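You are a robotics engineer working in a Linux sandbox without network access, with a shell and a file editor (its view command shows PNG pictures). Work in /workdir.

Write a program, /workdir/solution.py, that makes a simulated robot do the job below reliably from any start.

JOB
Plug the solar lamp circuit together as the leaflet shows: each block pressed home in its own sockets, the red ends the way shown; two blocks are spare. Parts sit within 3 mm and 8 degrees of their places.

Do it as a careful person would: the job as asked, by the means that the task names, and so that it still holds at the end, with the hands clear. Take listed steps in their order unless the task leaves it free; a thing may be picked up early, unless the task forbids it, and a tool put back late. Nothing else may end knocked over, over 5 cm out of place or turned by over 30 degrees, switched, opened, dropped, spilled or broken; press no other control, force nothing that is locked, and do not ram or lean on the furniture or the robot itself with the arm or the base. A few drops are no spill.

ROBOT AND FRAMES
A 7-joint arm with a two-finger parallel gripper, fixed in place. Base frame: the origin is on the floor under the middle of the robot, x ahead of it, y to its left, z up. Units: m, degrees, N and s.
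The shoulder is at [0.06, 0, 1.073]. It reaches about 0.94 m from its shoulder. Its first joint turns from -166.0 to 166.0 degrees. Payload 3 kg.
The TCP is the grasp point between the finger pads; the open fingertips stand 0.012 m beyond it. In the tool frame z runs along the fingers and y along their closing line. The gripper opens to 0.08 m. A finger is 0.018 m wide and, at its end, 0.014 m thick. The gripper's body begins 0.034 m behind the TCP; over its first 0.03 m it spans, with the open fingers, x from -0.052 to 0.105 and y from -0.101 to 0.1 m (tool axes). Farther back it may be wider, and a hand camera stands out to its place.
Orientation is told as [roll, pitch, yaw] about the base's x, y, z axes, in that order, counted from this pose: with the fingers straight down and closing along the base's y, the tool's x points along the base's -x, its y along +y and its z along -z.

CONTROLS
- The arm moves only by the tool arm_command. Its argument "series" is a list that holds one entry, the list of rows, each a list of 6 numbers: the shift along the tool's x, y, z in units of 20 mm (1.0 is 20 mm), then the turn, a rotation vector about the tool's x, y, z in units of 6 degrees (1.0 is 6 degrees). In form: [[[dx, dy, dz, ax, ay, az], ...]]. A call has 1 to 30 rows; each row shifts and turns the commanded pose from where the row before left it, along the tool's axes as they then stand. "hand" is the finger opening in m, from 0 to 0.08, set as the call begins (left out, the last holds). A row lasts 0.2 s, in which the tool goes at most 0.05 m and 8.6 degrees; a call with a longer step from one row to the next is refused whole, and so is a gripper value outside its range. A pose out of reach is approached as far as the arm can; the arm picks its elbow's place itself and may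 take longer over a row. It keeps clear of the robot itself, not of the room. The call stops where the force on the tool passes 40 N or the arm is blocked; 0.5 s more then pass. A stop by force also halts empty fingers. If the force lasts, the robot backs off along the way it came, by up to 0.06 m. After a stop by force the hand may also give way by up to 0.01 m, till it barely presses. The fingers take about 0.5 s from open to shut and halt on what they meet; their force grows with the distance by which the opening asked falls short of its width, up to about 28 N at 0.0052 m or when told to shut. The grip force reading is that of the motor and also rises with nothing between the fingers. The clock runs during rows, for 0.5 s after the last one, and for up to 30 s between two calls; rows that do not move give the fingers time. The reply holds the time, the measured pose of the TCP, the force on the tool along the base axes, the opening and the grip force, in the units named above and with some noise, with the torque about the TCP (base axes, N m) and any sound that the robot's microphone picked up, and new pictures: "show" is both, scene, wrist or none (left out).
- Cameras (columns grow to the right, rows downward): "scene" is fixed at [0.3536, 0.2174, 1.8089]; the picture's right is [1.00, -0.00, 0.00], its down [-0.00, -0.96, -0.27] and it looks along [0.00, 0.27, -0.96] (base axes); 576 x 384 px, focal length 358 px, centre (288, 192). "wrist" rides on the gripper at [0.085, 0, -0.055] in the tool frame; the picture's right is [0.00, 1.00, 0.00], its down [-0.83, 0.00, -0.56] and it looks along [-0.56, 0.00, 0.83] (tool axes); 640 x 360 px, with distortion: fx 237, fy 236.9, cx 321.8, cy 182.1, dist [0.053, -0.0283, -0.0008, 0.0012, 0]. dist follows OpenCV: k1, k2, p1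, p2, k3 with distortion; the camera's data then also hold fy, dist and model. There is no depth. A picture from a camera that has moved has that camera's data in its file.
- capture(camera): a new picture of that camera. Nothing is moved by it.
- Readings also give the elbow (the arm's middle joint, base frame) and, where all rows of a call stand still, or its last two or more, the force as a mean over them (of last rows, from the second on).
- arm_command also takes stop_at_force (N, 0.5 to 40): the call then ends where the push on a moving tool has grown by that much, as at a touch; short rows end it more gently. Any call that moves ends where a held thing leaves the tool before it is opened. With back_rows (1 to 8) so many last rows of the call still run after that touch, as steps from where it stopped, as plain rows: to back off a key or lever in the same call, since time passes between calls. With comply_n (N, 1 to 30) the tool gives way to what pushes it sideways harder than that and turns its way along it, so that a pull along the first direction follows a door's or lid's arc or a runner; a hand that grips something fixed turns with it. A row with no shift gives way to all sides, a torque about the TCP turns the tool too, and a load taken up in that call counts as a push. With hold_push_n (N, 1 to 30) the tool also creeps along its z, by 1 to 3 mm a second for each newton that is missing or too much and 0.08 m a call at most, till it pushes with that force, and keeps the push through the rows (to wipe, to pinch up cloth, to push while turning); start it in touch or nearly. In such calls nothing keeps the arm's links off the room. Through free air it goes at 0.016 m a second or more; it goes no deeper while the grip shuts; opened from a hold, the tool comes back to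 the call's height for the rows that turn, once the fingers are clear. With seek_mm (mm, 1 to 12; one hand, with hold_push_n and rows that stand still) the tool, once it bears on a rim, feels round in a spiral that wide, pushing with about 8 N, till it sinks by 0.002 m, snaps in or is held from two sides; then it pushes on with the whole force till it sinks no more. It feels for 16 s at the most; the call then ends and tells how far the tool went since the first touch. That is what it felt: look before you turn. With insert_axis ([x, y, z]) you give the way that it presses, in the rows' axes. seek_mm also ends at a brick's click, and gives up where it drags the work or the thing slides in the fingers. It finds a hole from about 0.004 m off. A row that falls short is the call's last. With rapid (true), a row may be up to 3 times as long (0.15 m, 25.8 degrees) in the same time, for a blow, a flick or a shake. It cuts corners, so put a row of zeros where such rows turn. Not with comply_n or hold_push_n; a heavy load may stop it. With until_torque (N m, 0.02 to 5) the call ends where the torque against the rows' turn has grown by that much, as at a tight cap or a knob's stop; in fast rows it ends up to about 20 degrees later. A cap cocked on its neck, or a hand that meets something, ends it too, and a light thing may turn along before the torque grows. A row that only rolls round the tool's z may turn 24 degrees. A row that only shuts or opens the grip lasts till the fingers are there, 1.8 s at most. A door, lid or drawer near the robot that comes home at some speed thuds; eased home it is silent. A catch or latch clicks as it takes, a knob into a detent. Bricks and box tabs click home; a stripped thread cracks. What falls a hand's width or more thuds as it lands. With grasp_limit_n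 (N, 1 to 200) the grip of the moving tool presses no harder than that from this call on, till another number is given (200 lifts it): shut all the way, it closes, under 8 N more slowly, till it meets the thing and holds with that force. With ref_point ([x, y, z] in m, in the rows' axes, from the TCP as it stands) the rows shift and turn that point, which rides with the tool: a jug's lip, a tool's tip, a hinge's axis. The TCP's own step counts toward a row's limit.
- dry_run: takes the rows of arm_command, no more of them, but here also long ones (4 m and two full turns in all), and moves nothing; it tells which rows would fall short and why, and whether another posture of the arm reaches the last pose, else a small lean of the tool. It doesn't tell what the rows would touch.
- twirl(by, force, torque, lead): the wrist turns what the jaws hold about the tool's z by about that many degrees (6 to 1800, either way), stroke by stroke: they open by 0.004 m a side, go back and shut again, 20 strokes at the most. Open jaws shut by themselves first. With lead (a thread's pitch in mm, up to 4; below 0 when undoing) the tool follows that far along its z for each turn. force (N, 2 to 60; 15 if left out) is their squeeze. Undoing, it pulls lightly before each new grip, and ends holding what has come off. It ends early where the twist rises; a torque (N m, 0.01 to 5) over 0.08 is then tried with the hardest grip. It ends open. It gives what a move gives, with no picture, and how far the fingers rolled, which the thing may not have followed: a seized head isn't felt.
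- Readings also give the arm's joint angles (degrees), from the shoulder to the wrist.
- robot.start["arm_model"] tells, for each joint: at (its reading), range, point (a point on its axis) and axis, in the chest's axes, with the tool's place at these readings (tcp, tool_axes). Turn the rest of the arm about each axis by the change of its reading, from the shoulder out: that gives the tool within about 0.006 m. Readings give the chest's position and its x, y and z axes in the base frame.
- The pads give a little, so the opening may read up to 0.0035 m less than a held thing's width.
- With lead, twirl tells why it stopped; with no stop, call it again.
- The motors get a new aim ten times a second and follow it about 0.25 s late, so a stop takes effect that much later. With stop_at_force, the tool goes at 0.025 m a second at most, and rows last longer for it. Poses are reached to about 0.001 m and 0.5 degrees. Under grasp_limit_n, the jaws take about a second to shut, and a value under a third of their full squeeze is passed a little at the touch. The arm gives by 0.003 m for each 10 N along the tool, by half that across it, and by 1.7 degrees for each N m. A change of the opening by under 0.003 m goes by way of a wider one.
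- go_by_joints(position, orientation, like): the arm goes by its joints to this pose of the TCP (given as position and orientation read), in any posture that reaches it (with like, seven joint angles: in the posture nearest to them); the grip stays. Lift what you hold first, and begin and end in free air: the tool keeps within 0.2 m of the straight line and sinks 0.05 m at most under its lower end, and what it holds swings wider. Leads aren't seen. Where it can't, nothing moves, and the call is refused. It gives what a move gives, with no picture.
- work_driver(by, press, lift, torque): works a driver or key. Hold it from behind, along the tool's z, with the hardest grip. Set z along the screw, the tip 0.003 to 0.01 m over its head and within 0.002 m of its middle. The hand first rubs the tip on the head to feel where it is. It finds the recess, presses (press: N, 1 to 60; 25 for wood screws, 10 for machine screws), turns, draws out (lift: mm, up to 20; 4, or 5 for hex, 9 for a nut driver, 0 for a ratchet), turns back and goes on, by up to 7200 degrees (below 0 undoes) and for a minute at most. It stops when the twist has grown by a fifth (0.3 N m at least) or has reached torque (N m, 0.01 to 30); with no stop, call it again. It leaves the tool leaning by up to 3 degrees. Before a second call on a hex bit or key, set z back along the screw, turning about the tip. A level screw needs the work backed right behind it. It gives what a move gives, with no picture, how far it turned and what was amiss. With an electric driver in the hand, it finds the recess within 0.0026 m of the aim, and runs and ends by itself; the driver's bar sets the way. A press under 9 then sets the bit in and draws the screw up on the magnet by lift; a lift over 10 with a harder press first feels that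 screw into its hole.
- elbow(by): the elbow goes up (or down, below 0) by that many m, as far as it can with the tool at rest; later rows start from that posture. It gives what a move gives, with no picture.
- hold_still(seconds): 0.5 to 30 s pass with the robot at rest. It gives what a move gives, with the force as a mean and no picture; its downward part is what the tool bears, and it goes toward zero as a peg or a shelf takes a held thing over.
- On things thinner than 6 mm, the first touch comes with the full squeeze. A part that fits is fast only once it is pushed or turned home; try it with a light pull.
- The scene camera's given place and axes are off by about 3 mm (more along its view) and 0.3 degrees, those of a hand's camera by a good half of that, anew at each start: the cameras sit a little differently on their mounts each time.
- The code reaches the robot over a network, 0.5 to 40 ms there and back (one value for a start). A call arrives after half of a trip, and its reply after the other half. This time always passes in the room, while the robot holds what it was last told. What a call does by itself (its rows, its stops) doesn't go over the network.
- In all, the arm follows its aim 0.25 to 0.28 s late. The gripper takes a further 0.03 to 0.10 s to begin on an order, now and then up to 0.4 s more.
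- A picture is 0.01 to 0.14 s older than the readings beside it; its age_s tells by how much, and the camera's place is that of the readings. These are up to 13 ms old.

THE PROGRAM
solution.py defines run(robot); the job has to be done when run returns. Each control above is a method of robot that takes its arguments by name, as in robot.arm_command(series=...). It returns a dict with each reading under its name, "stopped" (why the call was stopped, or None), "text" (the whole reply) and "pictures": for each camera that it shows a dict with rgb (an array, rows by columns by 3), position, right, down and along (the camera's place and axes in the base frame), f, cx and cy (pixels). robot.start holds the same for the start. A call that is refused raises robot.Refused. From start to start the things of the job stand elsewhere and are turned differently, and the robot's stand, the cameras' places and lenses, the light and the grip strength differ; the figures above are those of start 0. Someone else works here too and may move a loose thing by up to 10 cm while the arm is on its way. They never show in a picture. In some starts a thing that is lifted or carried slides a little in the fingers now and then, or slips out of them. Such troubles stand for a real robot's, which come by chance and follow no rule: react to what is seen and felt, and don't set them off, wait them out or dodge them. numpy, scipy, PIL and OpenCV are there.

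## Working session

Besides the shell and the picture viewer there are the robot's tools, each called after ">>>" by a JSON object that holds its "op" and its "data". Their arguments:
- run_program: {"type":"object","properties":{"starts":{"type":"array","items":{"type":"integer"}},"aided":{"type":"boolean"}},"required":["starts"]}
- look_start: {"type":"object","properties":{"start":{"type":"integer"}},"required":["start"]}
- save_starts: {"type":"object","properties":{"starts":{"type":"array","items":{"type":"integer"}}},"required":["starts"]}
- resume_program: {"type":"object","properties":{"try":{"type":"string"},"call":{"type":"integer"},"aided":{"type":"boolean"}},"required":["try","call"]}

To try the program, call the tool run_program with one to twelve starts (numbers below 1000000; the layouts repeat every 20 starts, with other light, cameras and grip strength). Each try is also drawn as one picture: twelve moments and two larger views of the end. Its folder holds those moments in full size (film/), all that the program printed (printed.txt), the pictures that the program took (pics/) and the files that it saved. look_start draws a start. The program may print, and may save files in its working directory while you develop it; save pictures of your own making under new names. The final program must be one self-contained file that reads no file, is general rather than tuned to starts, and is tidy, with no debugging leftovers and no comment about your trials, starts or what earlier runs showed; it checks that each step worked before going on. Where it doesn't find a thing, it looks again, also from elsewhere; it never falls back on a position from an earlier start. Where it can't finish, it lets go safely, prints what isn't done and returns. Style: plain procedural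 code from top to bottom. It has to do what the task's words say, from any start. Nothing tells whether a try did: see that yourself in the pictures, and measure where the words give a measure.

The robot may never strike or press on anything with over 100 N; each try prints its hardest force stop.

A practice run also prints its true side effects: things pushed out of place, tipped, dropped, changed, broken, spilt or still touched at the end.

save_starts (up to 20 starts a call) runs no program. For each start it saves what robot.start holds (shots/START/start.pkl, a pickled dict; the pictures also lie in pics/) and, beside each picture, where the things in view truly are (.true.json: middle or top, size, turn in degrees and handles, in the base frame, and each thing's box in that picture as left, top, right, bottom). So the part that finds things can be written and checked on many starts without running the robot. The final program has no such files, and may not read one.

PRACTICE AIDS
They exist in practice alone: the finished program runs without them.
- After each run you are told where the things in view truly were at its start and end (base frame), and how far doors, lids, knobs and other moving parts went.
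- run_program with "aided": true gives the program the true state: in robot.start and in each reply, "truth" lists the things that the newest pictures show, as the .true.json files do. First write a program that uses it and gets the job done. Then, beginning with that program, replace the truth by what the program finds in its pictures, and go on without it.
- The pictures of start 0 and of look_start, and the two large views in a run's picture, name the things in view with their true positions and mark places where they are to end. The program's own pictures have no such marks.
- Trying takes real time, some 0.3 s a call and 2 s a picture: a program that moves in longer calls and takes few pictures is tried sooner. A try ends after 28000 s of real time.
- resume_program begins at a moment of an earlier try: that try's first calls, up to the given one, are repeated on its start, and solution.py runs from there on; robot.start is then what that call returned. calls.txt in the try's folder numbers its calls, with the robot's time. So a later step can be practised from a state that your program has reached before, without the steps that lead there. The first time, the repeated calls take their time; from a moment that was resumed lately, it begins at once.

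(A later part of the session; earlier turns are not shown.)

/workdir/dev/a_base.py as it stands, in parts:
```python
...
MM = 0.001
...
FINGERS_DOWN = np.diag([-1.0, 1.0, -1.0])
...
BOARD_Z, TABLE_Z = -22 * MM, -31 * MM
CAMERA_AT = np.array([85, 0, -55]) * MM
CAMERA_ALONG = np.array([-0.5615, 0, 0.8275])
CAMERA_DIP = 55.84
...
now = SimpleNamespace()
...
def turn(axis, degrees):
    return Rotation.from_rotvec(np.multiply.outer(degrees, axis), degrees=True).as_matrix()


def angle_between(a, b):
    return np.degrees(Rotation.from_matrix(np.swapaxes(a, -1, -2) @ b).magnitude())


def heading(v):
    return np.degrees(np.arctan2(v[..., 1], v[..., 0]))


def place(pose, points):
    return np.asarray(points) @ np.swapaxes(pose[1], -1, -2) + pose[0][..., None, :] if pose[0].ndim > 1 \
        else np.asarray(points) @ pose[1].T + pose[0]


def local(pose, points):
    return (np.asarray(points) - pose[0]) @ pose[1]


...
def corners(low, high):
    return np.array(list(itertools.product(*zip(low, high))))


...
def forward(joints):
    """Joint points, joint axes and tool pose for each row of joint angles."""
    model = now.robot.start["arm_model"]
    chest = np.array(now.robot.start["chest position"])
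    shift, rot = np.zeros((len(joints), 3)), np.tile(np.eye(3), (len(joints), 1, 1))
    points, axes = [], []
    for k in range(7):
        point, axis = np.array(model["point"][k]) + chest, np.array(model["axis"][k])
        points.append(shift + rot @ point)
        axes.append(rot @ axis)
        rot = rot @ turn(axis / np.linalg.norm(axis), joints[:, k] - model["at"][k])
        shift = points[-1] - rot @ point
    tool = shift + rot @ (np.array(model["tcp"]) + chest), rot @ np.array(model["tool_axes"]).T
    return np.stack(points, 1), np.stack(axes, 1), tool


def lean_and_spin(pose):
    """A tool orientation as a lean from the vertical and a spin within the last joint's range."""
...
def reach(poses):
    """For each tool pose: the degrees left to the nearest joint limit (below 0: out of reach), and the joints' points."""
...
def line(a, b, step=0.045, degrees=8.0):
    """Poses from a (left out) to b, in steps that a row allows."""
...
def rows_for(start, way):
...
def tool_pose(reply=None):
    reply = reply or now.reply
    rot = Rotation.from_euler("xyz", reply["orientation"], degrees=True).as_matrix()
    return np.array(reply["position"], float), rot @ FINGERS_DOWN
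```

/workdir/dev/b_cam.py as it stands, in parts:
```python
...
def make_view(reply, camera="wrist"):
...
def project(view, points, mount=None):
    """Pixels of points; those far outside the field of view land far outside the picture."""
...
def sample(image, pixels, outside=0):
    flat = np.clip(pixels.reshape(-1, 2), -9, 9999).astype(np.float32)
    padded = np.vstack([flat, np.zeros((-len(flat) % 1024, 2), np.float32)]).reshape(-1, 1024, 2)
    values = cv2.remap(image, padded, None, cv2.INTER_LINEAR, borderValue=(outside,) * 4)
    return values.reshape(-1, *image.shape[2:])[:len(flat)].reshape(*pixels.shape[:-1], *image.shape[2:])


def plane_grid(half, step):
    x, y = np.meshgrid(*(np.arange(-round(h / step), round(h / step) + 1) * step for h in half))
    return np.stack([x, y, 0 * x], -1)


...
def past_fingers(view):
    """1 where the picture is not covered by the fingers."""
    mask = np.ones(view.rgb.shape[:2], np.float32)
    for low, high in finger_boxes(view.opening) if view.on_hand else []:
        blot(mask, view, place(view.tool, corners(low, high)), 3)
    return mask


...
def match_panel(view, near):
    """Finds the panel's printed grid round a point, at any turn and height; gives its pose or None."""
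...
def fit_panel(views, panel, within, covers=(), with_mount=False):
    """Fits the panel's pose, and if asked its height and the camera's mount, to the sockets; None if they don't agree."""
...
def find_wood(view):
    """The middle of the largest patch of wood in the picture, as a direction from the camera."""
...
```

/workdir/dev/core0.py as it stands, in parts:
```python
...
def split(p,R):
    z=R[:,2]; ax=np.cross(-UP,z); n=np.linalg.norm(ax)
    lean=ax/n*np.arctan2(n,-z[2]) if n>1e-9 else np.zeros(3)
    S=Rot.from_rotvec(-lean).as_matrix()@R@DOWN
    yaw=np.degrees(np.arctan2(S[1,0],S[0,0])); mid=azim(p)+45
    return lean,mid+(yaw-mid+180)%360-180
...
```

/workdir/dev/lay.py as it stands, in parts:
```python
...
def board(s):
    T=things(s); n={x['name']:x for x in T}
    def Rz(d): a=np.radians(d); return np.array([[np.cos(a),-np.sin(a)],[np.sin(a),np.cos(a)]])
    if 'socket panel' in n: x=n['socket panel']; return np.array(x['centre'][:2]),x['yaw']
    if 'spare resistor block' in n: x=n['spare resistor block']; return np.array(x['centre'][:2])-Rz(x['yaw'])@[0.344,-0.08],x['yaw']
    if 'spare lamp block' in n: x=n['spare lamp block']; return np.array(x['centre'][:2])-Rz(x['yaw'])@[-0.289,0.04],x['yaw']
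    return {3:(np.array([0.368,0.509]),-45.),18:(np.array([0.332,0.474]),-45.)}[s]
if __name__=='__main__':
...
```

```bash
cd /workdir; sed -i 's/3:(np.array(\[0.368,0.509\]),-45.),18:(np.array(\[0.332,0.474\]),-45.)/3:(np.array([0.403,0.474]),-45.),18:(np.array([0.368,0.509]),-45.)/' dev/lay.py
cat > dev/collect.py <<'EOF'
import pickle
def trace(*a): print(*[np.round(x,3) if isinstance(x,(np.ndarray,float,np.floating)) else x for x in a])
LOG=[]
def go(pose,show=None):
    way=line(now.aim,pose)+[pose]*2
    while way:
        part,way=way[:30],way[30:]
        kw={'show':show} if show and not way else {}
        now.reply=now.robot.arm_command(series=[rows_for(now.aim,part)],**kw); now.aim=part[-1]
        if now.reply['stopped']: print('STOP',now.reply['stopped']); now.aim=tool_pose(); return
    q=tool_pose()
    if np.linalg.norm(q[0]-pose[0])>0.002: print('short',q[0]-pose[0],now.reply['text']); now.aim=q
def views_of(target,dist,leans):
    out=heading(target-now.shoulder); side=turn(Z,out)@Y
    R=np.array([turn(side,-l)@turn(Z,out+s)@FINGERS_DOWN for l in leans for s in range(-105,200,15)])
    p=target-R@CAMERA_ALONG*dist-R@CAMERA_AT
    ok=reach((p,R))[0]>6
    pts=place((p,R),np.vstack([corners((-.03,-.105,-.1),(.03,.105,-.034)),corners((-.05,-.02,-.08),(.106,.02,-.045)),corners((-.01,-.06,0),(.01,.06,.012)),corners((-.07,-.07,-.25),(.07,.07,-.1))]))
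    if hasattr(now,'panel'):
        q=local(now.panel,pts)
        floor=np.where(np.abs(q[...,0])<0.36,np.clip((q[...,1]-0.14)*2,0,0.28),0)+TABLE_Z
        ok&=(q[...,2]>np.maximum(floor,0.05)).all(1)
    return p[ok],R[ok]
def shoot(pose,tag):
    if np.linalg.norm(pose[0][:2]-now.aim[0][:2])>0.15 and hasattr(now,'panel') and local(now.panel,now.aim[0])[1]>0.08:
        q=local(now.panel,now.aim[0]); q[1]=0.0; go((place(now.panel,q),now.aim[1]))
    go(pose,'wrist'); v=make_view(now.reply); v.tag=tag; v.truth=now.reply.get('truth'); LOG.append(v); return v
def aimed(target,dist,yaw,elev):
    R=turn(Z,yaw)@turn(Y,elev-CAMERA_DIP)@FINGERS_DOWN
    return target-R@CAMERA_ALONG*dist-R@CAMERA_AT,R
def run(robot):
    now.robot=robot; now.reply=robot.start; now.aim=tool_pose(); now.mount=np.zeros(6)
    now.shoulder=np.array(robot.start['chest position'])+robot.start['arm_model']['point'][0]
    v=make_view(robot.start,'scene'); v.tag='scene'; v.truth=robot.start['truth']; LOG.append(v)
    d=find_wood(v); p=v.given[0]+d*(0.78-v.given[0][2])/d[2]
    b=heading(p-now.shoulder)
    go((now.aim[0]*[1,1,0]+Z*1.1,now.aim[1]))
    v=shoot((now.shoulder+turn(Z,b)@[0.45,0,0],turn(Z,b)@turn(Y,10)@FINGERS_DOWN),'high')
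    panel=match_panel(v,p); panel=fit_panel([v],panel,6*MM,with_mount=True); now.mount=np.zeros(6)
    now.panel=panel; yaw=heading(panel[1][:,1])
    vs=[shoot(aimed(panel[0],d,yaw+s,e),'cal') for d,s,e in ((0.2,0,75),(0.17,-75,56),(0.17,0,56),(0.17,90,56),(0.18,165,56))]
    for w in (7*MM,3*MM,2*MM): now.panel=fit_panel(vs,now.panel,w,with_mount=True)
    trace(now.panel[0]*1000,heading(now.panel[1][:,0]),now.mount*1000)
    for u,w in [(-.33,-.1),(-.12,-.1),(.12,-.1),(.33,-.1),(.33,.1),(.12,.1),(-.12,.1),(-.33,.1)]:
        t=place(now.panel,[u,w,TABLE_Z])
        for e,dist in ((75,.27),(65,.28),(56,.29),(48,.3)):
            pose=aimed(t,dist,yaw,e)
            if reach((pose[0][None],pose[1][None]))[0][0]>6: break
        shoot(pose,'survey')
    blocks=[]
    for v in LOG:
        for x in v.truth:
            if 'block' in x['name'] and not any(np.linalg.norm(np.subtract(x['centre'],y['centre']))<0.005 for y in blocks): blocks.append(x)
    blocks.sort(key=lambda x:local(now.panel,x['centre'])[0])
    for x in blocks:
        t=np.array(x['centre'])
        for leans in ((0,),(0,12),(0,12,24,36)):
            p,R=views_of(t,0.16,leans)
            if len(p)>=8: break
        if not len(p): print('no view',x); continue
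        dirs=R@CAMERA_ALONG; pick=[int(np.argmin(angle_between(R,now.aim[1])))]
        for _ in range(2): pick.append(int(np.argmin((dirs@dirs[pick].T).max(1))))
        sp=lean_and_spin((p,R))[1]; pick.sort(key=lambda i:sp[i])
        if abs(sp[pick[0]]-lean_and_spin(now.aim)[1])>abs(sp[pick[-1]]-lean_and_spin(now.aim)[1]): pick.reverse()
        for i in pick: shoot((p[i],R[i]),x)
    pickle.dump(dict(views=[vars(v) for v in LOG],panel=now.panel,mount=now.mount,blocks=blocks),open('data.pkl','wb'))
EOF
cat dev/a_base.py dev/b_cam.py dev/collect.py > solution.py
```

```text
(no output)
```

>>> {"op": "run_program", "data": {"starts": [5,6], "aided": true}}

```text
start 5: the program ran to its end; ended at 157 s after 56 calls; force stops 0; side effects: none; picture: runs/007_start5/film.png
truly, at the start (base frame, m): solar block middle [0.31, 0.789, 0.759], turned 68.0 degrees; diode block middle [0.358, 0.644, 0.765], turned -138.0 degrees; capacitor block middle [0.1, 0.523, 0.782], turned 40.0 degrees; fuse block middle [0.45, 0.526, 0.78], turned 134.0 degrees; resistor block middle [0.284, 0.236, 0.759], turned 132.0 degrees; lamp block middle [0.583, 0.321, 0.783], turned -41.0 degrees; link block middle [0.215, 0.361, 0.777], turned 92.0 degrees; link block middle [0.503, 0.26, 0.777], turned -171.0 degrees; link block middle [0.031, 0.72, 0.768], turned -87.0 degrees; link block middle [0.153, 0.426, 0.777], turned 29.0 degrees; link block middle [0.206, 0.67, 0.779], turned -155.0 degrees; link block middle [0.491, 0.319, 0.777], turned 57.0 degrees; spare resistor block middle [0.519, 0.174, 0.782], turned -45.0 degrees; socket panel middle [0.332, 0.474, 0.77], turned -45.0 degrees; circuit work board middle [0.315, 0.456, 0.762], turned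 -45.0 degrees; circuit leaflet middle [0.583, 0.597, 0.883], turned -41.0 degrees
truly, at the end (base frame, m): solar block middle [0.31, 0.789, 0.759], turned 68.0 degrees; diode block middle [0.358, 0.644, 0.765], turned -138.0 degrees; capacitor block middle [0.1, 0.523, 0.782], turned 40.0 degrees; fuse block middle [0.45, 0.526, 0.78], turned 134.0 degrees; resistor block middle [0.284, 0.236, 0.759], turned 132.0 degrees; lamp block middle [0.583, 0.321, 0.783], turned -41.0 degrees; link block middle [0.215, 0.361, 0.777], turned 92.0 degrees; link block middle [0.503, 0.26, 0.777], turned -171.0 degrees; link block middle [0.031, 0.72, 0.768], turned -87.0 degrees; link block middle [0.153, 0.426, 0.777], turned 29.0 degrees; link block middle [0.206, 0.67, 0.779], turned -155.0 degrees; link block middle [0.491, 0.319, 0.777], turned 57.0 degrees; spare resistor block middle [0.519, 0.174, 0.782], turned -45.0 degrees; circuit work board middle [0.315, 0.456, 0.762], turned -45.0 degrees; socket panel middle [0.332, 0.474, 0.77], turned -45.0 degrees; circuit leaflet middle [0.583, 0.597, 0.883], turned -41.0 degrees
t the tool's z of: [130.0, -190.0]
chest position: [-0.0001, -0.0001, 1.0729]
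chest axes: [[1.0, 0.0, 0.0], [0.0, 1.0, 0.0], [0.0, 0.0, 1.0]]
short [-0.00157073  0.00079779 -0.00153094] clock: 45.0
position: [0.3104, 0.6257, 0.9286]
orientation: [-0.2, 19.2, 44.8]
contact_force: [0.5, -0.1, 1.0]
mean force: [-0.56, 0.42, 0.45]
moment: [0.0, 0.02, 0.0]
gripper_width: 0.0799
gripper_force: 0.0
joint angles: [60.8, 42.5, 7.7, 74.6, 1.9, 81.0, 21.9]
elbow: [0.1854, 0.2447, 1.2501]
joints allow a turn about the tool's z of: [110.0, -250.0]
chest position: [-0.0001, -0.0001, 1.0729]
chest axes: [[1.0, 0.0001, 0.0], [-0.0001, 1.0, 0.0], [0.0, 0.0, 1.0]]
short [ 0.0005824  -0.00104311  0.002     ] clock: 50.3
position: [0.0283, 0.7154, 0.8474]
orientation: [0.2, 0.1, 47.1]
contact_force: [-0.1, -0.7, 0.0]
mean force: [-0.49, -0.1, -0.21]
moment: [0.03, 0.0, -0.03]
gripper_width: 0.0799
gripper_force: 0.1
joint angles: [86.1, 45.2, 8.0, 85.1, -7.1, 50.1, 49.3]
elbow: [0.0643, 0.2818, 1.2403]
joints allow a turn about the tool's z of: [90.0, -280.0]
chest position: [-0.0001, -0.0001, 1.0729]
chest axes: [[1.0, 0.0001, 0.0], [-0.0001, 1.0, 0.0], [0.0, 0.0, 1.0]]
short [-0.00026315  0.00107308 -0.0017    ] clock: 59.0
position: [0.1587, 0.7109, 0.8607]
orientation: [0.1, 0.1, -127.7]
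contact_force: [0.8, 0.4, -0.2]
mean force: [0.51, -0.08, -0.1]
moment: [-0.02, 0.02, -0.01]
gripper_width: 0.0799
gripper_force: 0.0
joint angles: [52.4, 52.4, 39.7, 83.0, -36.8, 57.9, -131.4]
elbow: [0.1936, 0.2611, 1.2176]
joints allow a turn about the tool's z of: [290.0, -80.0]
chest position: [-0.0001, -0.0001, 1.0729]
chest axes: [[1.0, -0.0001, 0.0], [0.0001, 1.0, 0.0], [0.0, 0.0, 1.0]]
no view {'name': 'solar block', 'centre': [0.31, 0.789, 0.759], 'size': [0.03, 0.018, 0.037], 'yaw': 68.0, 'tilt': 90, 'foot_top_z': [0.75, 0.768]}
no view {'name': 'resistor block', 'centre': [0.284, 0.236, 0.759], 'size': [0.03, 0.018, 0.041], 'yaw': 132.0, 'tilt': 90, 'foot_top_z': [0.75, 0.768]}
short [0.00132926 0.00153887 0.001     ] clock: 127.5
position: [0.4904, 0.3161, 0.8554]
orientation: [-0.2, 0.2, 66.5]
contact_force: [0.0, 0.5, 0.2]
mean force: [0.42, 0.01, 0.27]
moment: [-0.01, 0.01, 0.0]
gripper_width: 0.0799
gripper_force: 0.1
joint angles: [-10.6, 26.3, 45.5, 129.1, -32.6, 36.4, -7.6]
elbow: [0.2557, 0.0206, 1.3313]
joints allow a turn about the tool's z of: [140.0, -220.0]
chest position: [-0.0001, -0.0001, 1.0729]
chest axes: [[1.0, 0.0, 0.0], [0.0, 1.0, 0.0], [0.0, 0.0, 1.0]]

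start 6: the program ran to its end; ended at 165 s after 56 calls; force stops 0; side effects: none; picture: runs/007_start6/film.png
truly, at the start (base frame, m): solar block middle [0.134, 0.52, 0.778], turned -47.0 degrees; diode block middle [0.58, 0.226, 0.78], turned -52.0 degrees; capacitor block middle [0.066, 0.751, 0.773], turned -42.0 degrees; fuse block middle [0.381, 0.628, 0.761], turned -163.0 degrees; resistor block middle [0.31, 0.326, 0.78], turned -162.0 degrees; lamp block middle [0.423, 0.32, 0.783], turned -2.0 degrees; link block middle [0.269, 0.644, 0.777], turned 128.0 degrees; link block middle [0.489, 0.257, 0.777], turned -156.0 degrees; link block middle [0.471, 0.506, 0.777], turned -41.0 degrees; link block middle [0.222, 0.399, 0.777], turned 128.0 degrees; link block middle [0.036, 0.558, 0.777], turned 155.0 degrees; link block middle [0.295, 0.222, 0.768], turned -71.0 degrees; spare lamp block middle [0.156, 0.706, 0.785], turned -45.0 degrees; circuit work board middle [0.315, 0.456, 0.762], turned -45.0 degrees
truly, at the end (base frame, m): solar block middle [0.134, 0.52, 0.778], turned -47.0 degrees; diode block middle [0.58, 0.226, 0.78], turned -52.0 degrees; capacitor block middle [0.066, 0.751, 0.773], turned -42.0 degrees; fuse block middle [0.381, 0.628, 0.761], turned -163.0 degrees; resistor block middle [0.31, 0.326, 0.78], turned -162.0 degrees; lamp block middle [0.423, 0.32, 0.783], turned -2.0 degrees; link block middle [0.269, 0.644, 0.777], turned 128.0 degrees; link block middle [0.489, 0.257, 0.777], turned -156.0 degrees; link block middle [0.471, 0.506, 0.777], turned -41.0 degrees; link block middle [0.222, 0.399, 0.777], turned 128.0 degrees; link block middle [0.036, 0.558, 0.777], turned 155.0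 degrees; link block middle [0.295, 0.222, 0.768], turned -71.0 degrees; spare resistor block middle [0.519, 0.174, 0.782], turned -45.0 degrees; socket panel middle [0.332, 0.474, 0.77], turned -45.0 degrees; circuit work board middle [0.315, 0.456, 0.762], turned -45.0 degrees
per_width: 0.08
gripper_force: 0.1
joint angles: [-4.5, 28.8, 50.6, 134.5, -56.4, 23.2, -123.8]
elbow: [0.2596, 0.0474, 1.3239]
joints allow a turn about the tool's z of: [330.0, -90.0]
chest position: [0.0001, 0.0002, 1.0728]
chest axes: [[1.0, 0.0, 0.0], [0.0, 1.0, 0.0], [0.0, 0.0, 1.0]]
short [-3.92885183e-05 -4.71110724e-05  2.30000000e-03] clock: 115.4
position: [0.3138, 0.3289, 0.8597]
orientation: [0.1, 0.1, -142.4]
contact_force: [-1.0, -0.3, -0.1]
mean force: [-0.59, -0.69, 0.14]
moment: [-0.03, 0.02, -0.01]
gripper_width: 0.08
gripper_force: 0.0
joint angles: [-31.1, 18.4, 77.0, 151.3, -38.4, 29.9, -138.0]
elbow: [0.2028, 0.0088, 1.3685]
joints allow a turn about the tool's z of: [280.0, -90.0]
chest position: [0.0001, 0.0002, 1.0728]
chest axes: [[1.0, 0.0, 0.0], [0.0, 1.0, 0.0], [0.0, 0.0, 1.0]]
short [ 0.00153929  0.00114711 -0.002     ] clock: 121.6
position: [0.3077, 0.3242, 0.8554]
orientation: [0.2, 0.2, 37.4]
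contact_force: [0.1, -1.1, -0.2]
mean force: [0.05, -0.45, -0.07]
moment: [-0.01, 0.0, -0.02]
gripper_width: 0.08
gripper_force: 0.1
joint angles: [-0.3, 4.2, 51.2, 154.7, -7.7, 23.1, 20.6]
elbow: [0.1367, 0.0624, 1.3837]
joints allow a turn about the tool's z of: [100.0, -270.0]
chest position: [0.0001, 0.0002, 1.0728]
chest axes: [[1.0, 0.0, 0.0], [0.0, 1.0, 0.0], [0.0, 0.0, 1.0]]
no view {'name': 'link block', 'centre': [0.295, 0.222, 0.768], 'size': [0.03, 0.014, 0.036], 'yaw': -71.0, 'tilt': 180, 'foot_top_z': [0.75, 0.786]}
short [-0.00126757 -0.00147636  0.0017    ] clock: 138.2
position: [0.4911, 0.259, 0.8561]
orientation: [0.2, 0.1, -134.5]
contact_force: [-0.1, 0.3, 0.2]
mean force: [0.36, -0.44, -0.1]
moment: [0.02, 0.01, -0.01]
gripper_width: 0.08
gripper_force: 0.0
joint angles: [-42.7, 46.0, 72.1, 132.0, -62.0, 51.1, -153.5]
elbow: [0.2929, -0.1093, 1.2764]
joints allow a turn about the tool's z of: [310.0, -60.0]
chest position: [0.0001, 0.0002, 1.0728]
chest axes: [[1.0, 0.0, 0.0], [0.0, 1.0, 0.0], [0.0, 0.0, 1.0]]
short [ 0.0013477   0.00073727 -0.0019    ] clock: 149.3
position: [0.5166, 0.1778, 0.8575]
orientation: [-0.1, 0.0, -39.2]
contact_force: [-0.1, 0.2, 0.0]
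mean force: [-0.09, -0.92, 0.3]
moment: [-0.02, -0.03, 0.01]
gripper_width: 0.08
gripper_force: 0.0
joint angles: [-12.1, 14.7, 31.7, 139.0, -15.9, 29.4, 71.9]
elbow: [0.2156, 0.0112, 1.3621]
joints allow a turn about the tool's z of: [50.0, -310.0]
chest position: [0.0001, 0.0002, 1.0728]
chest axes: [[1.0, 0.0, 0.0], [0.0, 1.0, 0.0], [0.0, 0.0, 1.0]]
```

```bash
cd /workdir; ls runs; cat runs/00[78]*/printed.txt | cut -c1-200; ls -la runs/007*; df -h . | tail -1
```

```text
002_start1
003_start5
004_start0
005_start5
006_start5
007_start5
007_start6
panel 37 0.056 [-2.397 -1.152 -2.997  2.472 -0.    -0.     0.    -0.215  2.735  1.19 ]
panel 168 0.112 [-1.488  0.267  4.103 -2.282  0.6   -1.179  1.902  0.465  4.331 -2.514]
panel 172 0.11 [-0.000e+00  1.000e-03  2.400e-02 -1.300e-02  6.240e-01 -1.187e+00
  1.917e+00  4.580e-01  4.211e+00 -2.589e+00]
panel 172 0.111 [-0.000e+00  0.000e+00 -5.000e-03 -1.000e-03  6.240e-01 -1.189e+00
  1.917e+00  4.520e-01  4.212e+00 -2.585e+00]
[331.704 474.739 780.175] -44.936 [ 0.624 -1.189  1.917  0.452  4.212 -2.585]
short [0.00123541 0.00161796 0.00066906] clock: 35.7
position: [0.4905, 0.1671, 0.9308]
orientation: [0.1, 19.0, 44.9]
contact_force: [0.1, 0.1, 0.8]
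mean force: [0.59, -0.55, 0.06]
moment: [0.0, 0.01, 0.0]
gripper_width: 0.0799
gripper_force: 0.0
joint angles: [29.0, 6.6, -5.5, 130.2, -7.0, 61.2, -17.1]
elbow: [0.1661, 0.0509, 1.3749]
joints allow a turn about the tool's z of: [130.0, -190.0]
chest position: [-0.0001, -0.0001, 1.0729]
chest axes: [[1.0, 0.0, 0.0], [0.0, 1.0, 0.0], [0.0, 0.0, 1.0]]
short [-0.00157073  0.00079779 -0.00153094] clock: 45.0
position: [0.3104, 0.6257, 0.9286]
orientation: [-0.2, 19.2, 44.8]
contact_force: [0.5, -0.1, 1.0]
mean force: [-0.56, 0.42, 0.45]
moment: [0.0, 0.02, 0.0]
gripper_width: 0.0799
gripper_force: 0.0
joint angles: [60.8, 42.5, 7.7, 74.6, 1.9, 81.0, 21.9]
elbow: [0.1854, 0.2447, 1.2501]
joints allow a turn about the tool's z of: [110.0, -250.0]
chest position: [-0.0001, -0.0001, 1.0729]
chest axes: [[1.0, 0.0001, 0.0], [-0.0001, 1.0, 0.0], [0.0, 0.0, 1.0]]
short [ 0.0005824  -0.00104311  0.002     ] clock: 50.3
position: [0.0283, 0.7154, 0.8474]
orientation: [0.2, 0.1, 47.1]
contact_force: [-0.1, -0.7, 0.0]
mean force: [-0.49, -0.1, -0.21]
moment: [0.03, 0.0, -0.03]
gripper_width: 0.0799
gripper_force: 0.1
joint angles: [86.1, 45.2, 8.0, 85.1, -7.1, 50.1, 49.3]
elbow: [0.0643, 0.2818, 1.2403]
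joints allow a turn about the tool's z of: [90.0, -280.0]
chest position: [-0.0001, -0.0001, 1.0729]
chest axes: [[1.0, 0.0001, 0.0], [-0.0001, 1.0, 0.0], [0.0, 0.0, 1.0]]
short [-0.00026315  0.00107308 -0.0017    ] clock: 59.0
position: [0.1587, 0.7109, 0.8607]
orientation: [0.1, 0.1, -127.7]
contact_force: [0.8, 0.4, -0.2]
mean force: [0.51, -0.08, -0.1]
moment: [-0.02, 0.02, -0.01]
gripper_width: 0.0799
gripper_force: 0.0
joint angles: [52.4, 52.4, 39.7, 83.0, -36.8, 57.9, -131.4]
elbow: [0.1936, 0.2611, 1.2176]
joints allow a turn about the tool's z of: [290.0, -80.0]
chest position: [-0.0001, -0.0001, 1.0729]
chest axes: [[1.0, -0.0001, 0.0], [0.0001, 1.0, 0.0], [0.0, 0.0, 1.0]]
no view {'name': 'solar block', 'centre': [0.31, 0.789, 0.759], 'size': [0.03, 0.018, 0.037], 'yaw': 68.0, 'tilt': 90, 'foot_top_z': [0.75, 0.768]}
no view {'name': 'resistor block', 'centre': [0.284, 0.236, 0.759], 'size': [0.03, 0.018, 0.041], 'yaw': 132.0, 'tilt': 90, 'foot_top_z': [0.75, 0.768]}
short [0.00132926 0.00153887 0.001     ] clock: 127.5
position: [0.4904, 0.3161, 0.8554]
orientation: [-0.2, 0.2, 66.5]
contact_force: [0.0, 0.5, 0.2]
mean force: [0.42, 0.01, 0.27]
moment: [-0.01, 0.01, 0.0]
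gripper_width: 0.0799
gripper_force: 0.1
joint angles: [-10.6, 26.3, 45.5, 129.1, -32.6, 36.4, -7.6]
elbow: [0.2557, 0.0206, 1.3313]
joints allow a turn about the tool's z of: [140.0, -220.0]
chest position: [-0.0001, -0.0001, 1.0729]
chest axes: [[1.0, 0.0, 0.0], [0.0, 1.0, 0.0], [0.0, 0.0, 1.0]]
panel 37 0.046 [-0.063  0.129  4.335  1.676  0.    -0.     0.    -0.243  1.646  0.725]
panel 169 0.105 [ 0.787  0.475  5.161 -1.123 -0.931  0.203  1.319  0.681  3.971 -4.128]
panel 172 0.101 [ 2.000e-03 -0.000e+00 -1.120e-01  6.000e-03 -9.300e-01  2.110e-01
  1.311e+00  7.070e-01  3.960e+00 -4.023e+00]
panel 172 0.101 [-0.     0.     0.009  0.    -0.931  0.211  1.311  0.706  3.962 -4.032]
[333.851 473.924 780.559] -44.462 [-0.931  0.211  1.311  0.706  3.962 -4.032]
short [-0.00047746 -0.00130326  0.00168551] clock: 45.8
position: [0.2477, 0.5567, 0.9322]
orientation: [0.0, 19.3, 45.4]
contact_force: [-0.2, 0.2, -0.1]
mean force: [-0.7, -0.64, 0.02]
moment: [-0.01, -0.01, 0.01]
gripper_width: 0.08
gripper_force: 0.1
joint angles: [62.9, 25.8, 7.0, 101.8, 5.1, 70.4, 21.9]
elbow: [0.1454, 0.1926, 1.3223]
joints allow a turn about the tool's z of: [100.0, -270.0]
chest position: [0.0001, 0.0002, 1.0728]
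chest axes: [[1.0, 0.0, 0.0], [0.0, 1.0, 0.0], [0.0, 0.0, 1.0]]
short [ 0.00044918  0.0024954  -0.0008    ] clock: 49.3
position: [0.063, 0.7501, 0.8496]
orientation: [-0.1, 0.0, 44.5]
contact_force: [0.6, 0.7, -0.3]
mean force: [-0.48, 0.13, -0.37]
moment: [0.0, -0.01, -0.01]
gripper_width: 0.08
gripper_force: 0.1
joint angles: [84.9, 51.8, 6.9, 72.7, -6.6, 56.0, 48.4]
elbow: [0.0779, 0.2983, 1.2041]
joints allow a turn about the tool's z of: [80.0, -270.0]
chest position: [0.0001, 0.0002, 1.0728]
chest axes: [[1.0, 0.0001, 0.0], [-0.0001, 1.0, 0.0], [0.0, 0.0, 1.0]]
no view {'name': 'fuse block', 'centre': [0.381, 0.628, 0.761], 'size': [0.03, 0.018, 0.041], 'yaw': -163.0, 'tilt': 63, 'foot_top_z': [0.744, 0.778]}
short [ 0.00219466 -0.00057658 -0.0002    ] clock: 93.5
position: [0.2182, 0.589, 0.8542]
orientation: [0.0, 0.2, -138.1]
contact_force: [-0.3, 0.0, 0.5]
mean force: [-0.4, -0.53, -0.28]
moment: [0.02, 0.02, 0.0]
gripper_width: 0.08
gripper_force: 0.0
joint angles: [35.8, 36.3, 41.0, 112.5, -34.3, 43.7, -124.8]
elbow: [0.223, 0.1852, 1.2903]
joints allow a turn about the tool's z of: [300.0, -100.0]
chest position: [0.0001, 0.0002, 1.0728]
chest axes: [[1.0, 0.0, 0.0], [0.0, 1.0, 0.0], [0.0, 0.0, 1.0]]
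short [-0.00267991  0.00103875  0.0008    ] clock: 105.0
position: [0.4644, 0.5042, 0.8552]
orientation: [-0.1, 0.3, 36.3]
contact_force: [-0.7, 0.3, -0.5]
mean force: [0.78, 0.19, -0.03]
moment: [0.0, 0.0, 0.01]
gripper_width: 0.08
gripper_force: 0.1
joint angles: [32.9, 34.9, 20.0, 104.6, -16.5, 43.6, 25.3]
elbow: [0.2474, 0.1553, 1.2877]
joints allow a turn about the tool's z of: [130.0, -260.0]
chest position: [0.0001, 0.0002, 1.0728]
chest axes: [[1.0, 0.0, 0.0], [0.0, 1.0, 0.0], [0.0, 0.0, 1.0]]
short [-0.00013858 -0.00066948 -0.00218063] clock: 113.9
position: [0.3892, 0.4188, 0.8515]
orientation: [-3.6, 11.9, -144.6]
contact_force: [1.0, 0.4, -0.3]
mean force: [-0.78, -0.68, 0.14]
moment: [-0.05, 0.0, 0.01]
gripper_width: 0.08
gripper_force: 0.1
joint angles: [-4.5, 28.8, 50.6, 134.5, -56.4, 23.2, -123.8]
elbow: [0.2596, 0.0474, 1.3239]
joints allow a turn about the tool's z of: [330.0, -90.0]
chest position: [0.0001, 0.0002, 1.0728]
chest axes: [[1.0, 0.0, 0.0], [0.0, 1.0, 0.0], [0.0, 0.0, 1.0]]
short [-3.92885183e-05 -4.71110724e-05  2.30000000e-03] clock: 115.4
position: [0.3138, 0.3289, 0.8597]
orientation: [0.1, 0.1, -142.4]
contact_force: [-1.0, -0.3, -0.1]
mean force: [-0.59, -0.69, 0.14]
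moment: [-0.03, 0.02, -0.01]
gripper_width: 0.08
gripper_force: 0.0
joint angles: [-31.1, 18.4, 77.0, 151.3, -38.4, 29.9, -138.0]
elbow: [0.2028, 0.0088, 1.3685]
joints allow a turn about the tool's z of: [280.0, -90.0]
chest position: [0.0001, 0.0002, 1.0728]
chest axes: [[1.0, 0.0, 0.0], [0.0, 1.0, 0.0], [0.0, 0.0, 1.0]]
short [ 0.00153929  0.00114711 -0.002     ] clock: 121.6
position: [0.3077, 0.3242, 0.8554]
orientation: [0.2, 0.2, 37.4]
contact_force: [0.1, -1.1, -0.2]
mean force: [0.05, -0.45, -0.07]
moment: [-0.01, 0.0, -0.02]
gripper_width: 0.08
gripper_force: 0.1
joint angles: [-0.3, 4.2, 51.2, 154.7, -7.7, 23.1, 20.6]
elbow: [0.1367, 0.0624, 1.3837]
joints allow a turn about the tool's z of: [100.0, -270.0]
chest position: [0.0001, 0.0002, 1.0728]
chest axes: [[1.0, 0.0, 0.0], [0.0, 1.0, 0.0], [0.0, 0.0, 1.0]]
no view {'name': 'link block', 'centre': [0.295, 0.222, 0.768], 'size': [0.03, 0.014, 0.036], 'yaw': -71.0, 'tilt': 180, 'foot_top_z': [0.75, 0.786]}
short [-0.00126757 -0.00147636  0.0017    ] clock: 138.2
position: [0.4911, 0.259, 0.8561]
orientation: [0.2, 0.1, -134.5]
contact_force: [-0.1, 0.3, 0.2]
mean force: [0.36, -0.44, -0.1]
moment: [0.02, 0.01, -0.01]
gripper_width: 0.08
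gripper_force: 0.0
joint angles: [-42.7, 46.0, 72.1, 132.0, -62.0, 51.1, -153.5]
elbow: [0.2929, -0.1093, 1.2764]
joints allow a turn about the tool's z of: [310.0, -60.0]
chest position: [0.0001, 0.0002, 1.0728]
chest axes: [[1.0, 0.0, 0.0], [0.0, 1.0, 0.0], [0.0, 0.0, 1.0]]
short [ 0.0013477   0.00073727 -0.0019    ] clock: 149.3
position: [0.5166, 0.1778, 0.8575]
orientation: [-0.1, 0.0, -39.2]
contact_force: [-0.1, 0.2, 0.0]
mean force: [-0.09, -0.92, 0.3]
moment: [-0.02, -0.03, 0.01]
gripper_width: 0.08
gripper_force: 0.0
joint angles: [-12.1, 14.7, 31.7, 139.0, -15.9, 29.4, 71.9]
elbow: [0.2156, 0.0112, 1.3621]
joints allow a turn about the tool's z of: [50.0, -310.0]
chest position: [0.0001, 0.0002, 1.0728]
chest axes: [[1.0, 0.0, 0.0], [0.0, 1.0, 0.0], [0.0, 0.0, 1.0]]
runs/007_start5:
total 36140
drwxr-xr-x 4 agent agent     4096 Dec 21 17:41 .
drwxr-xr-x 9 agent agent     4096 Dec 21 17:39 ..
-rw-r--r-- 1 agent agent     1240 Jan  1  1970 calls.txt
-rw-r--r-- 1 agent agent 35369947 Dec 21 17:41 data.pkl
drwxr-xr-x 2 agent agent     4096 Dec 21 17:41 film
-rw-r--r-- 1 agent agent  1588723 Jan  1  1970 film.png
drwxr-xr-x 2 agent agent     4096 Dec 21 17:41 pics
-rw-r--r-- 1 agent agent     3372 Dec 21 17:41 printed.txt
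-rw-r--r-- 1 agent agent    17932 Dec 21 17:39 solution.py

runs/007_start6:
total 36004
drwxr-xr-x 4 agent agent     4096 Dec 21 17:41 .
drwxr-xr-x 9 agent agent     4096 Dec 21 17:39 ..
-rw-r--r-- 1 agent agent     1240 Jan  1  1970 calls.txt
-rw-r--r-- 1 agent agent 35369385 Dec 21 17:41 data.pkl
drwxr-xr-x 2 agent agent     4096 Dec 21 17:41 film
-rw-r--r-- 1 agent agent  1445466 Jan  1  1970 film.png
drwxr-xr-x 2 agent agent     4096 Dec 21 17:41 pics
-rw-r--r-- 1 agent agent     5376 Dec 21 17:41 printed.txt
-rw-r--r-- 1 agent agent    17932 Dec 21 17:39 solution.py
/dev/vda        252G  1.6G   80G   2% /
```

```bash
cd /workdir; cat > dev/env.py <<'EOF'
import pickle,time,sys,glob,os
def trace(*a): print(*[np.round(x,3) if isinstance(x,(np.ndarray,float,np.floating)) else x for x in a])
for f in sorted(glob.glob('/workdir/dev/[a-h]_*.py')): exec(compile(open(f).read(),f,'exec'))
np.set_printoptions(suppress=True,linewidth=200)
def load(run):
    d=pickle.load(open(f'/workdir/runs/{run}/data.pkl','rb')); now.mount=d['mount']; now.panel=d['panel']; now.bench=d['panel']
    s=int(run.split('start')[1])%20
    now.robot=SimpleNamespace(start=pickle.load(open(f'/workdir/shots/{s}/start.pkl','rb'))); now.shoulder=np.array([.06,0,1.073])
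    return [SimpleNamespace(**v) for v in d['views']],d['blocks']
def crop(v,p,half=45,sc=2.5,img=None):
    c=project(v,np.array(p)); im=cv2.getRectSubPix(v.rgb if img is None else img,(2*half,2*half),tuple(map(float,c)))
    return cv2.resize(im,None,fx=sc,fy=sc,interpolation=cv2.INTER_CUBIC)[::-1,::-1]
def sheet(ims,cols,out='/workdir/pics/a.png'):
    h=max(i.shape[0] for i in ims); w=max(i.shape[1] for i in ims)
    ims=[cv2.copyMakeBorder(np.ascontiguousarray(i),0,h-i.shape[0],0,w-i.shape[1],0) for i in ims]
    while len(ims)%cols: ims.append(ims[0]*0)
    cv2.imwrite(out,np.vstack([np.hstack(ims[i:i+cols]) for i in range(0,len(ims),cols)])[:,:,::-1])
EOF
python3 -c "
exec(open('dev/env.py').read())
ims=[]
for r in ('007_start5','007_start6'):
    V,B=load(r)
    ims+=[crop(v,v.tag['centre'],42,2.3) for v in V if isinstance(v.tag,dict) and (r[-1]=='5' or 'link' not in v.tag['name'])]
sheet(ims,9)
"
```

```text
(no output)
```

View /workdir/pics/a.png

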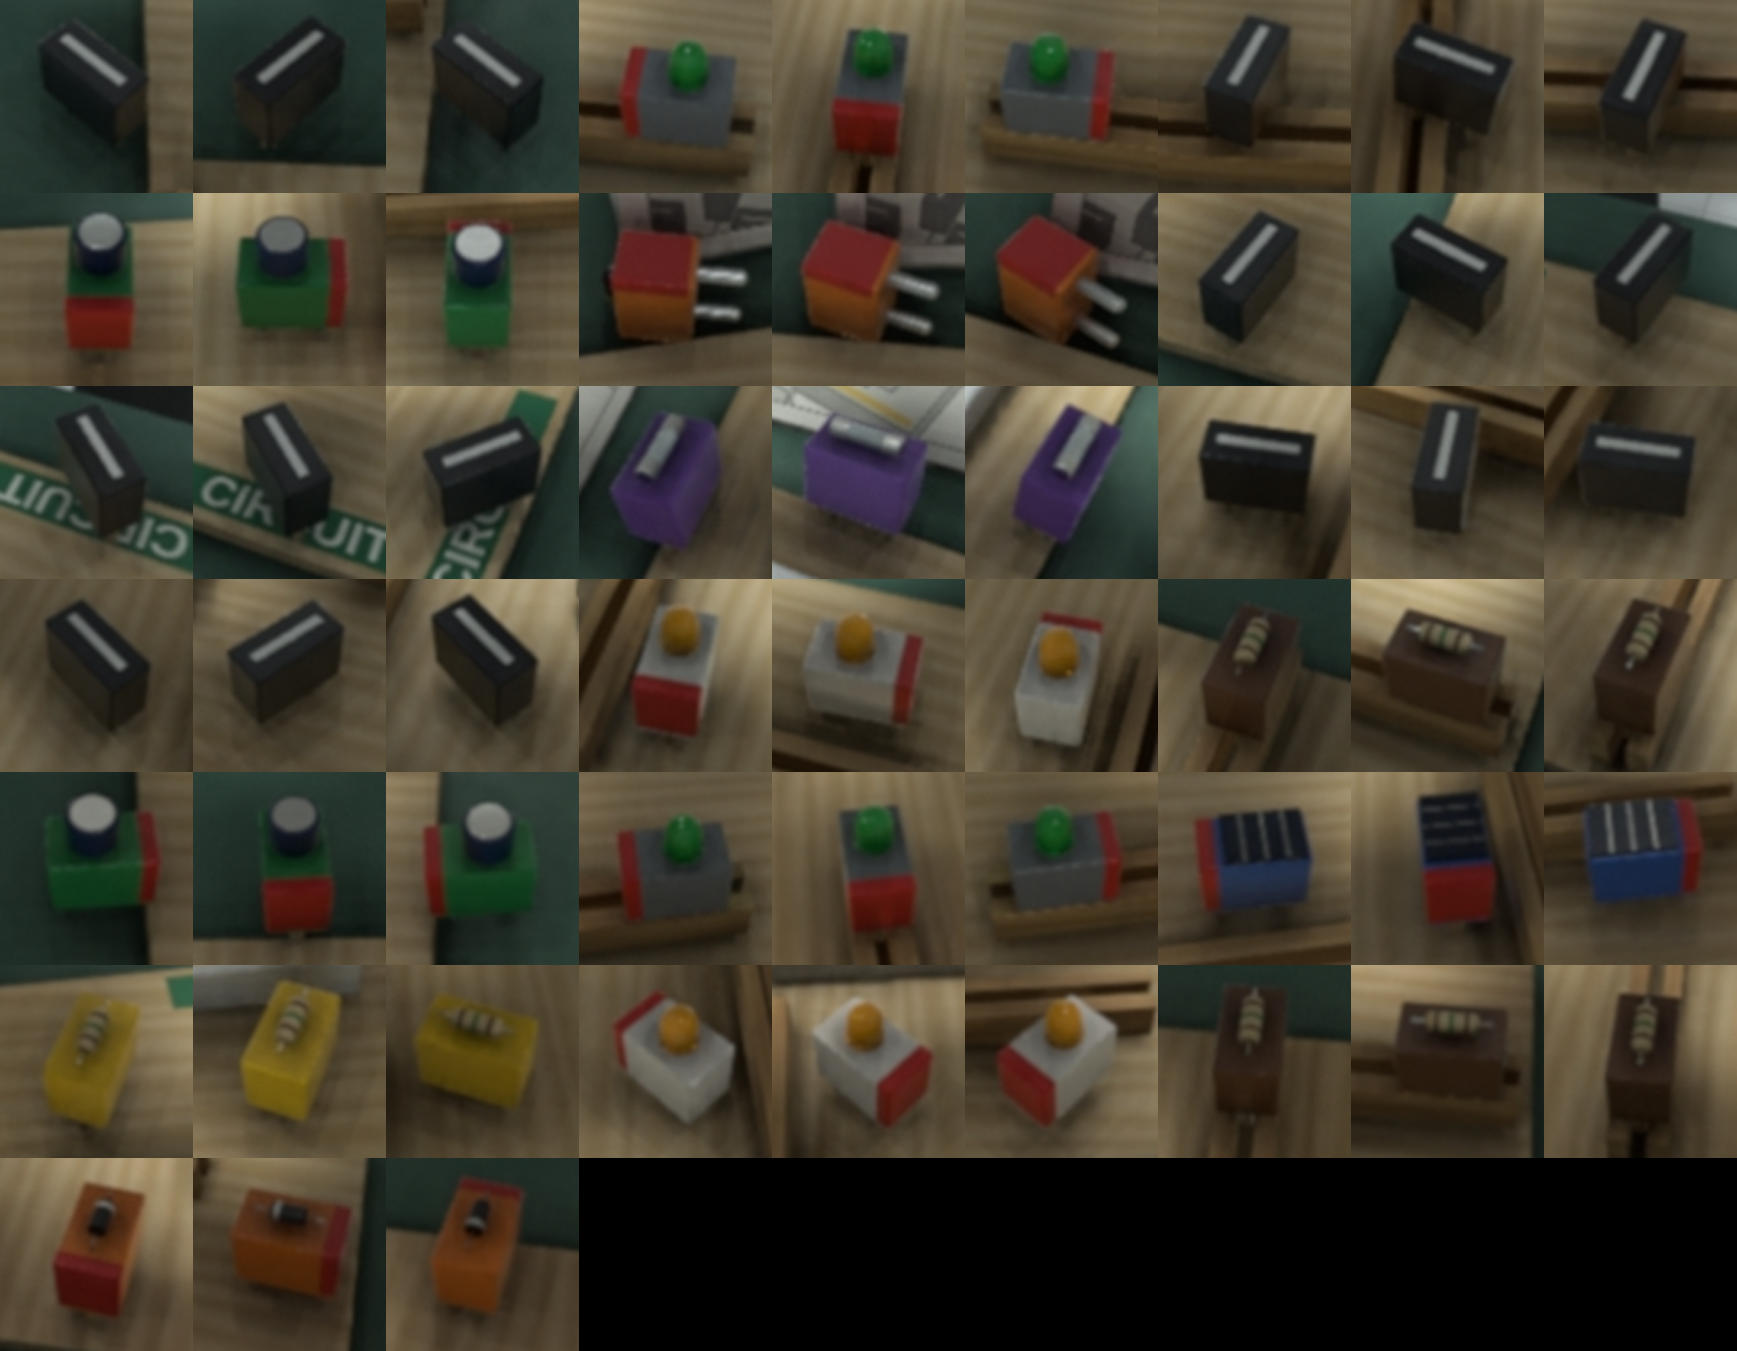

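```bash
cd /workdir; python3 -c "
exec(open('dev/env.py').read())
V,B=load('007_start5')
sheet([cv2.resize(v.rgb[::-1,::-1],None,fx=.9,fy=.9,interpolation=cv2.INTER_AREA) for v in V if v.tag in('survey','high')],3)
g=plane_grid((.55,.3),.0008)*[1,-1,1]+[0,.04,BOARD_Z+0.014]
acc=[]
for v in V[1:]:
    px=project(v,place(now.panel,g)); m=sample(past_fingers(v),px)>.99
    if v.tag in ('survey',):
        d=place(now.panel,g)-eye(v)[0]; w=m*(np.abs(d[...,2])/np.linalg.norm(d,axis=-1))
        acc.append((w,sample(v.rgb,px)))
k=np.argmax([a[0] for a in acc],0); im=np.zeros_like(acc[0][1])
for i,a in enumerate(acc): im[k==i]=a[1][k==i]
for u in np.arange(-.5,.51,.1): cv2.line(im,(int((u+.55)/.0008),0),(int((u+.55)/.0008),749),(255,255,0),1)
for w in np.arange(-.2,.31,.1): cv2.line(im,(0,int((.34-w)/.0008)),(1375,int((.34-w)/.0008)),(255,255,0),1)
cv2.imwrite('pics/b.png',im[:,:,::-1])
"
```

```text
(no output)
```

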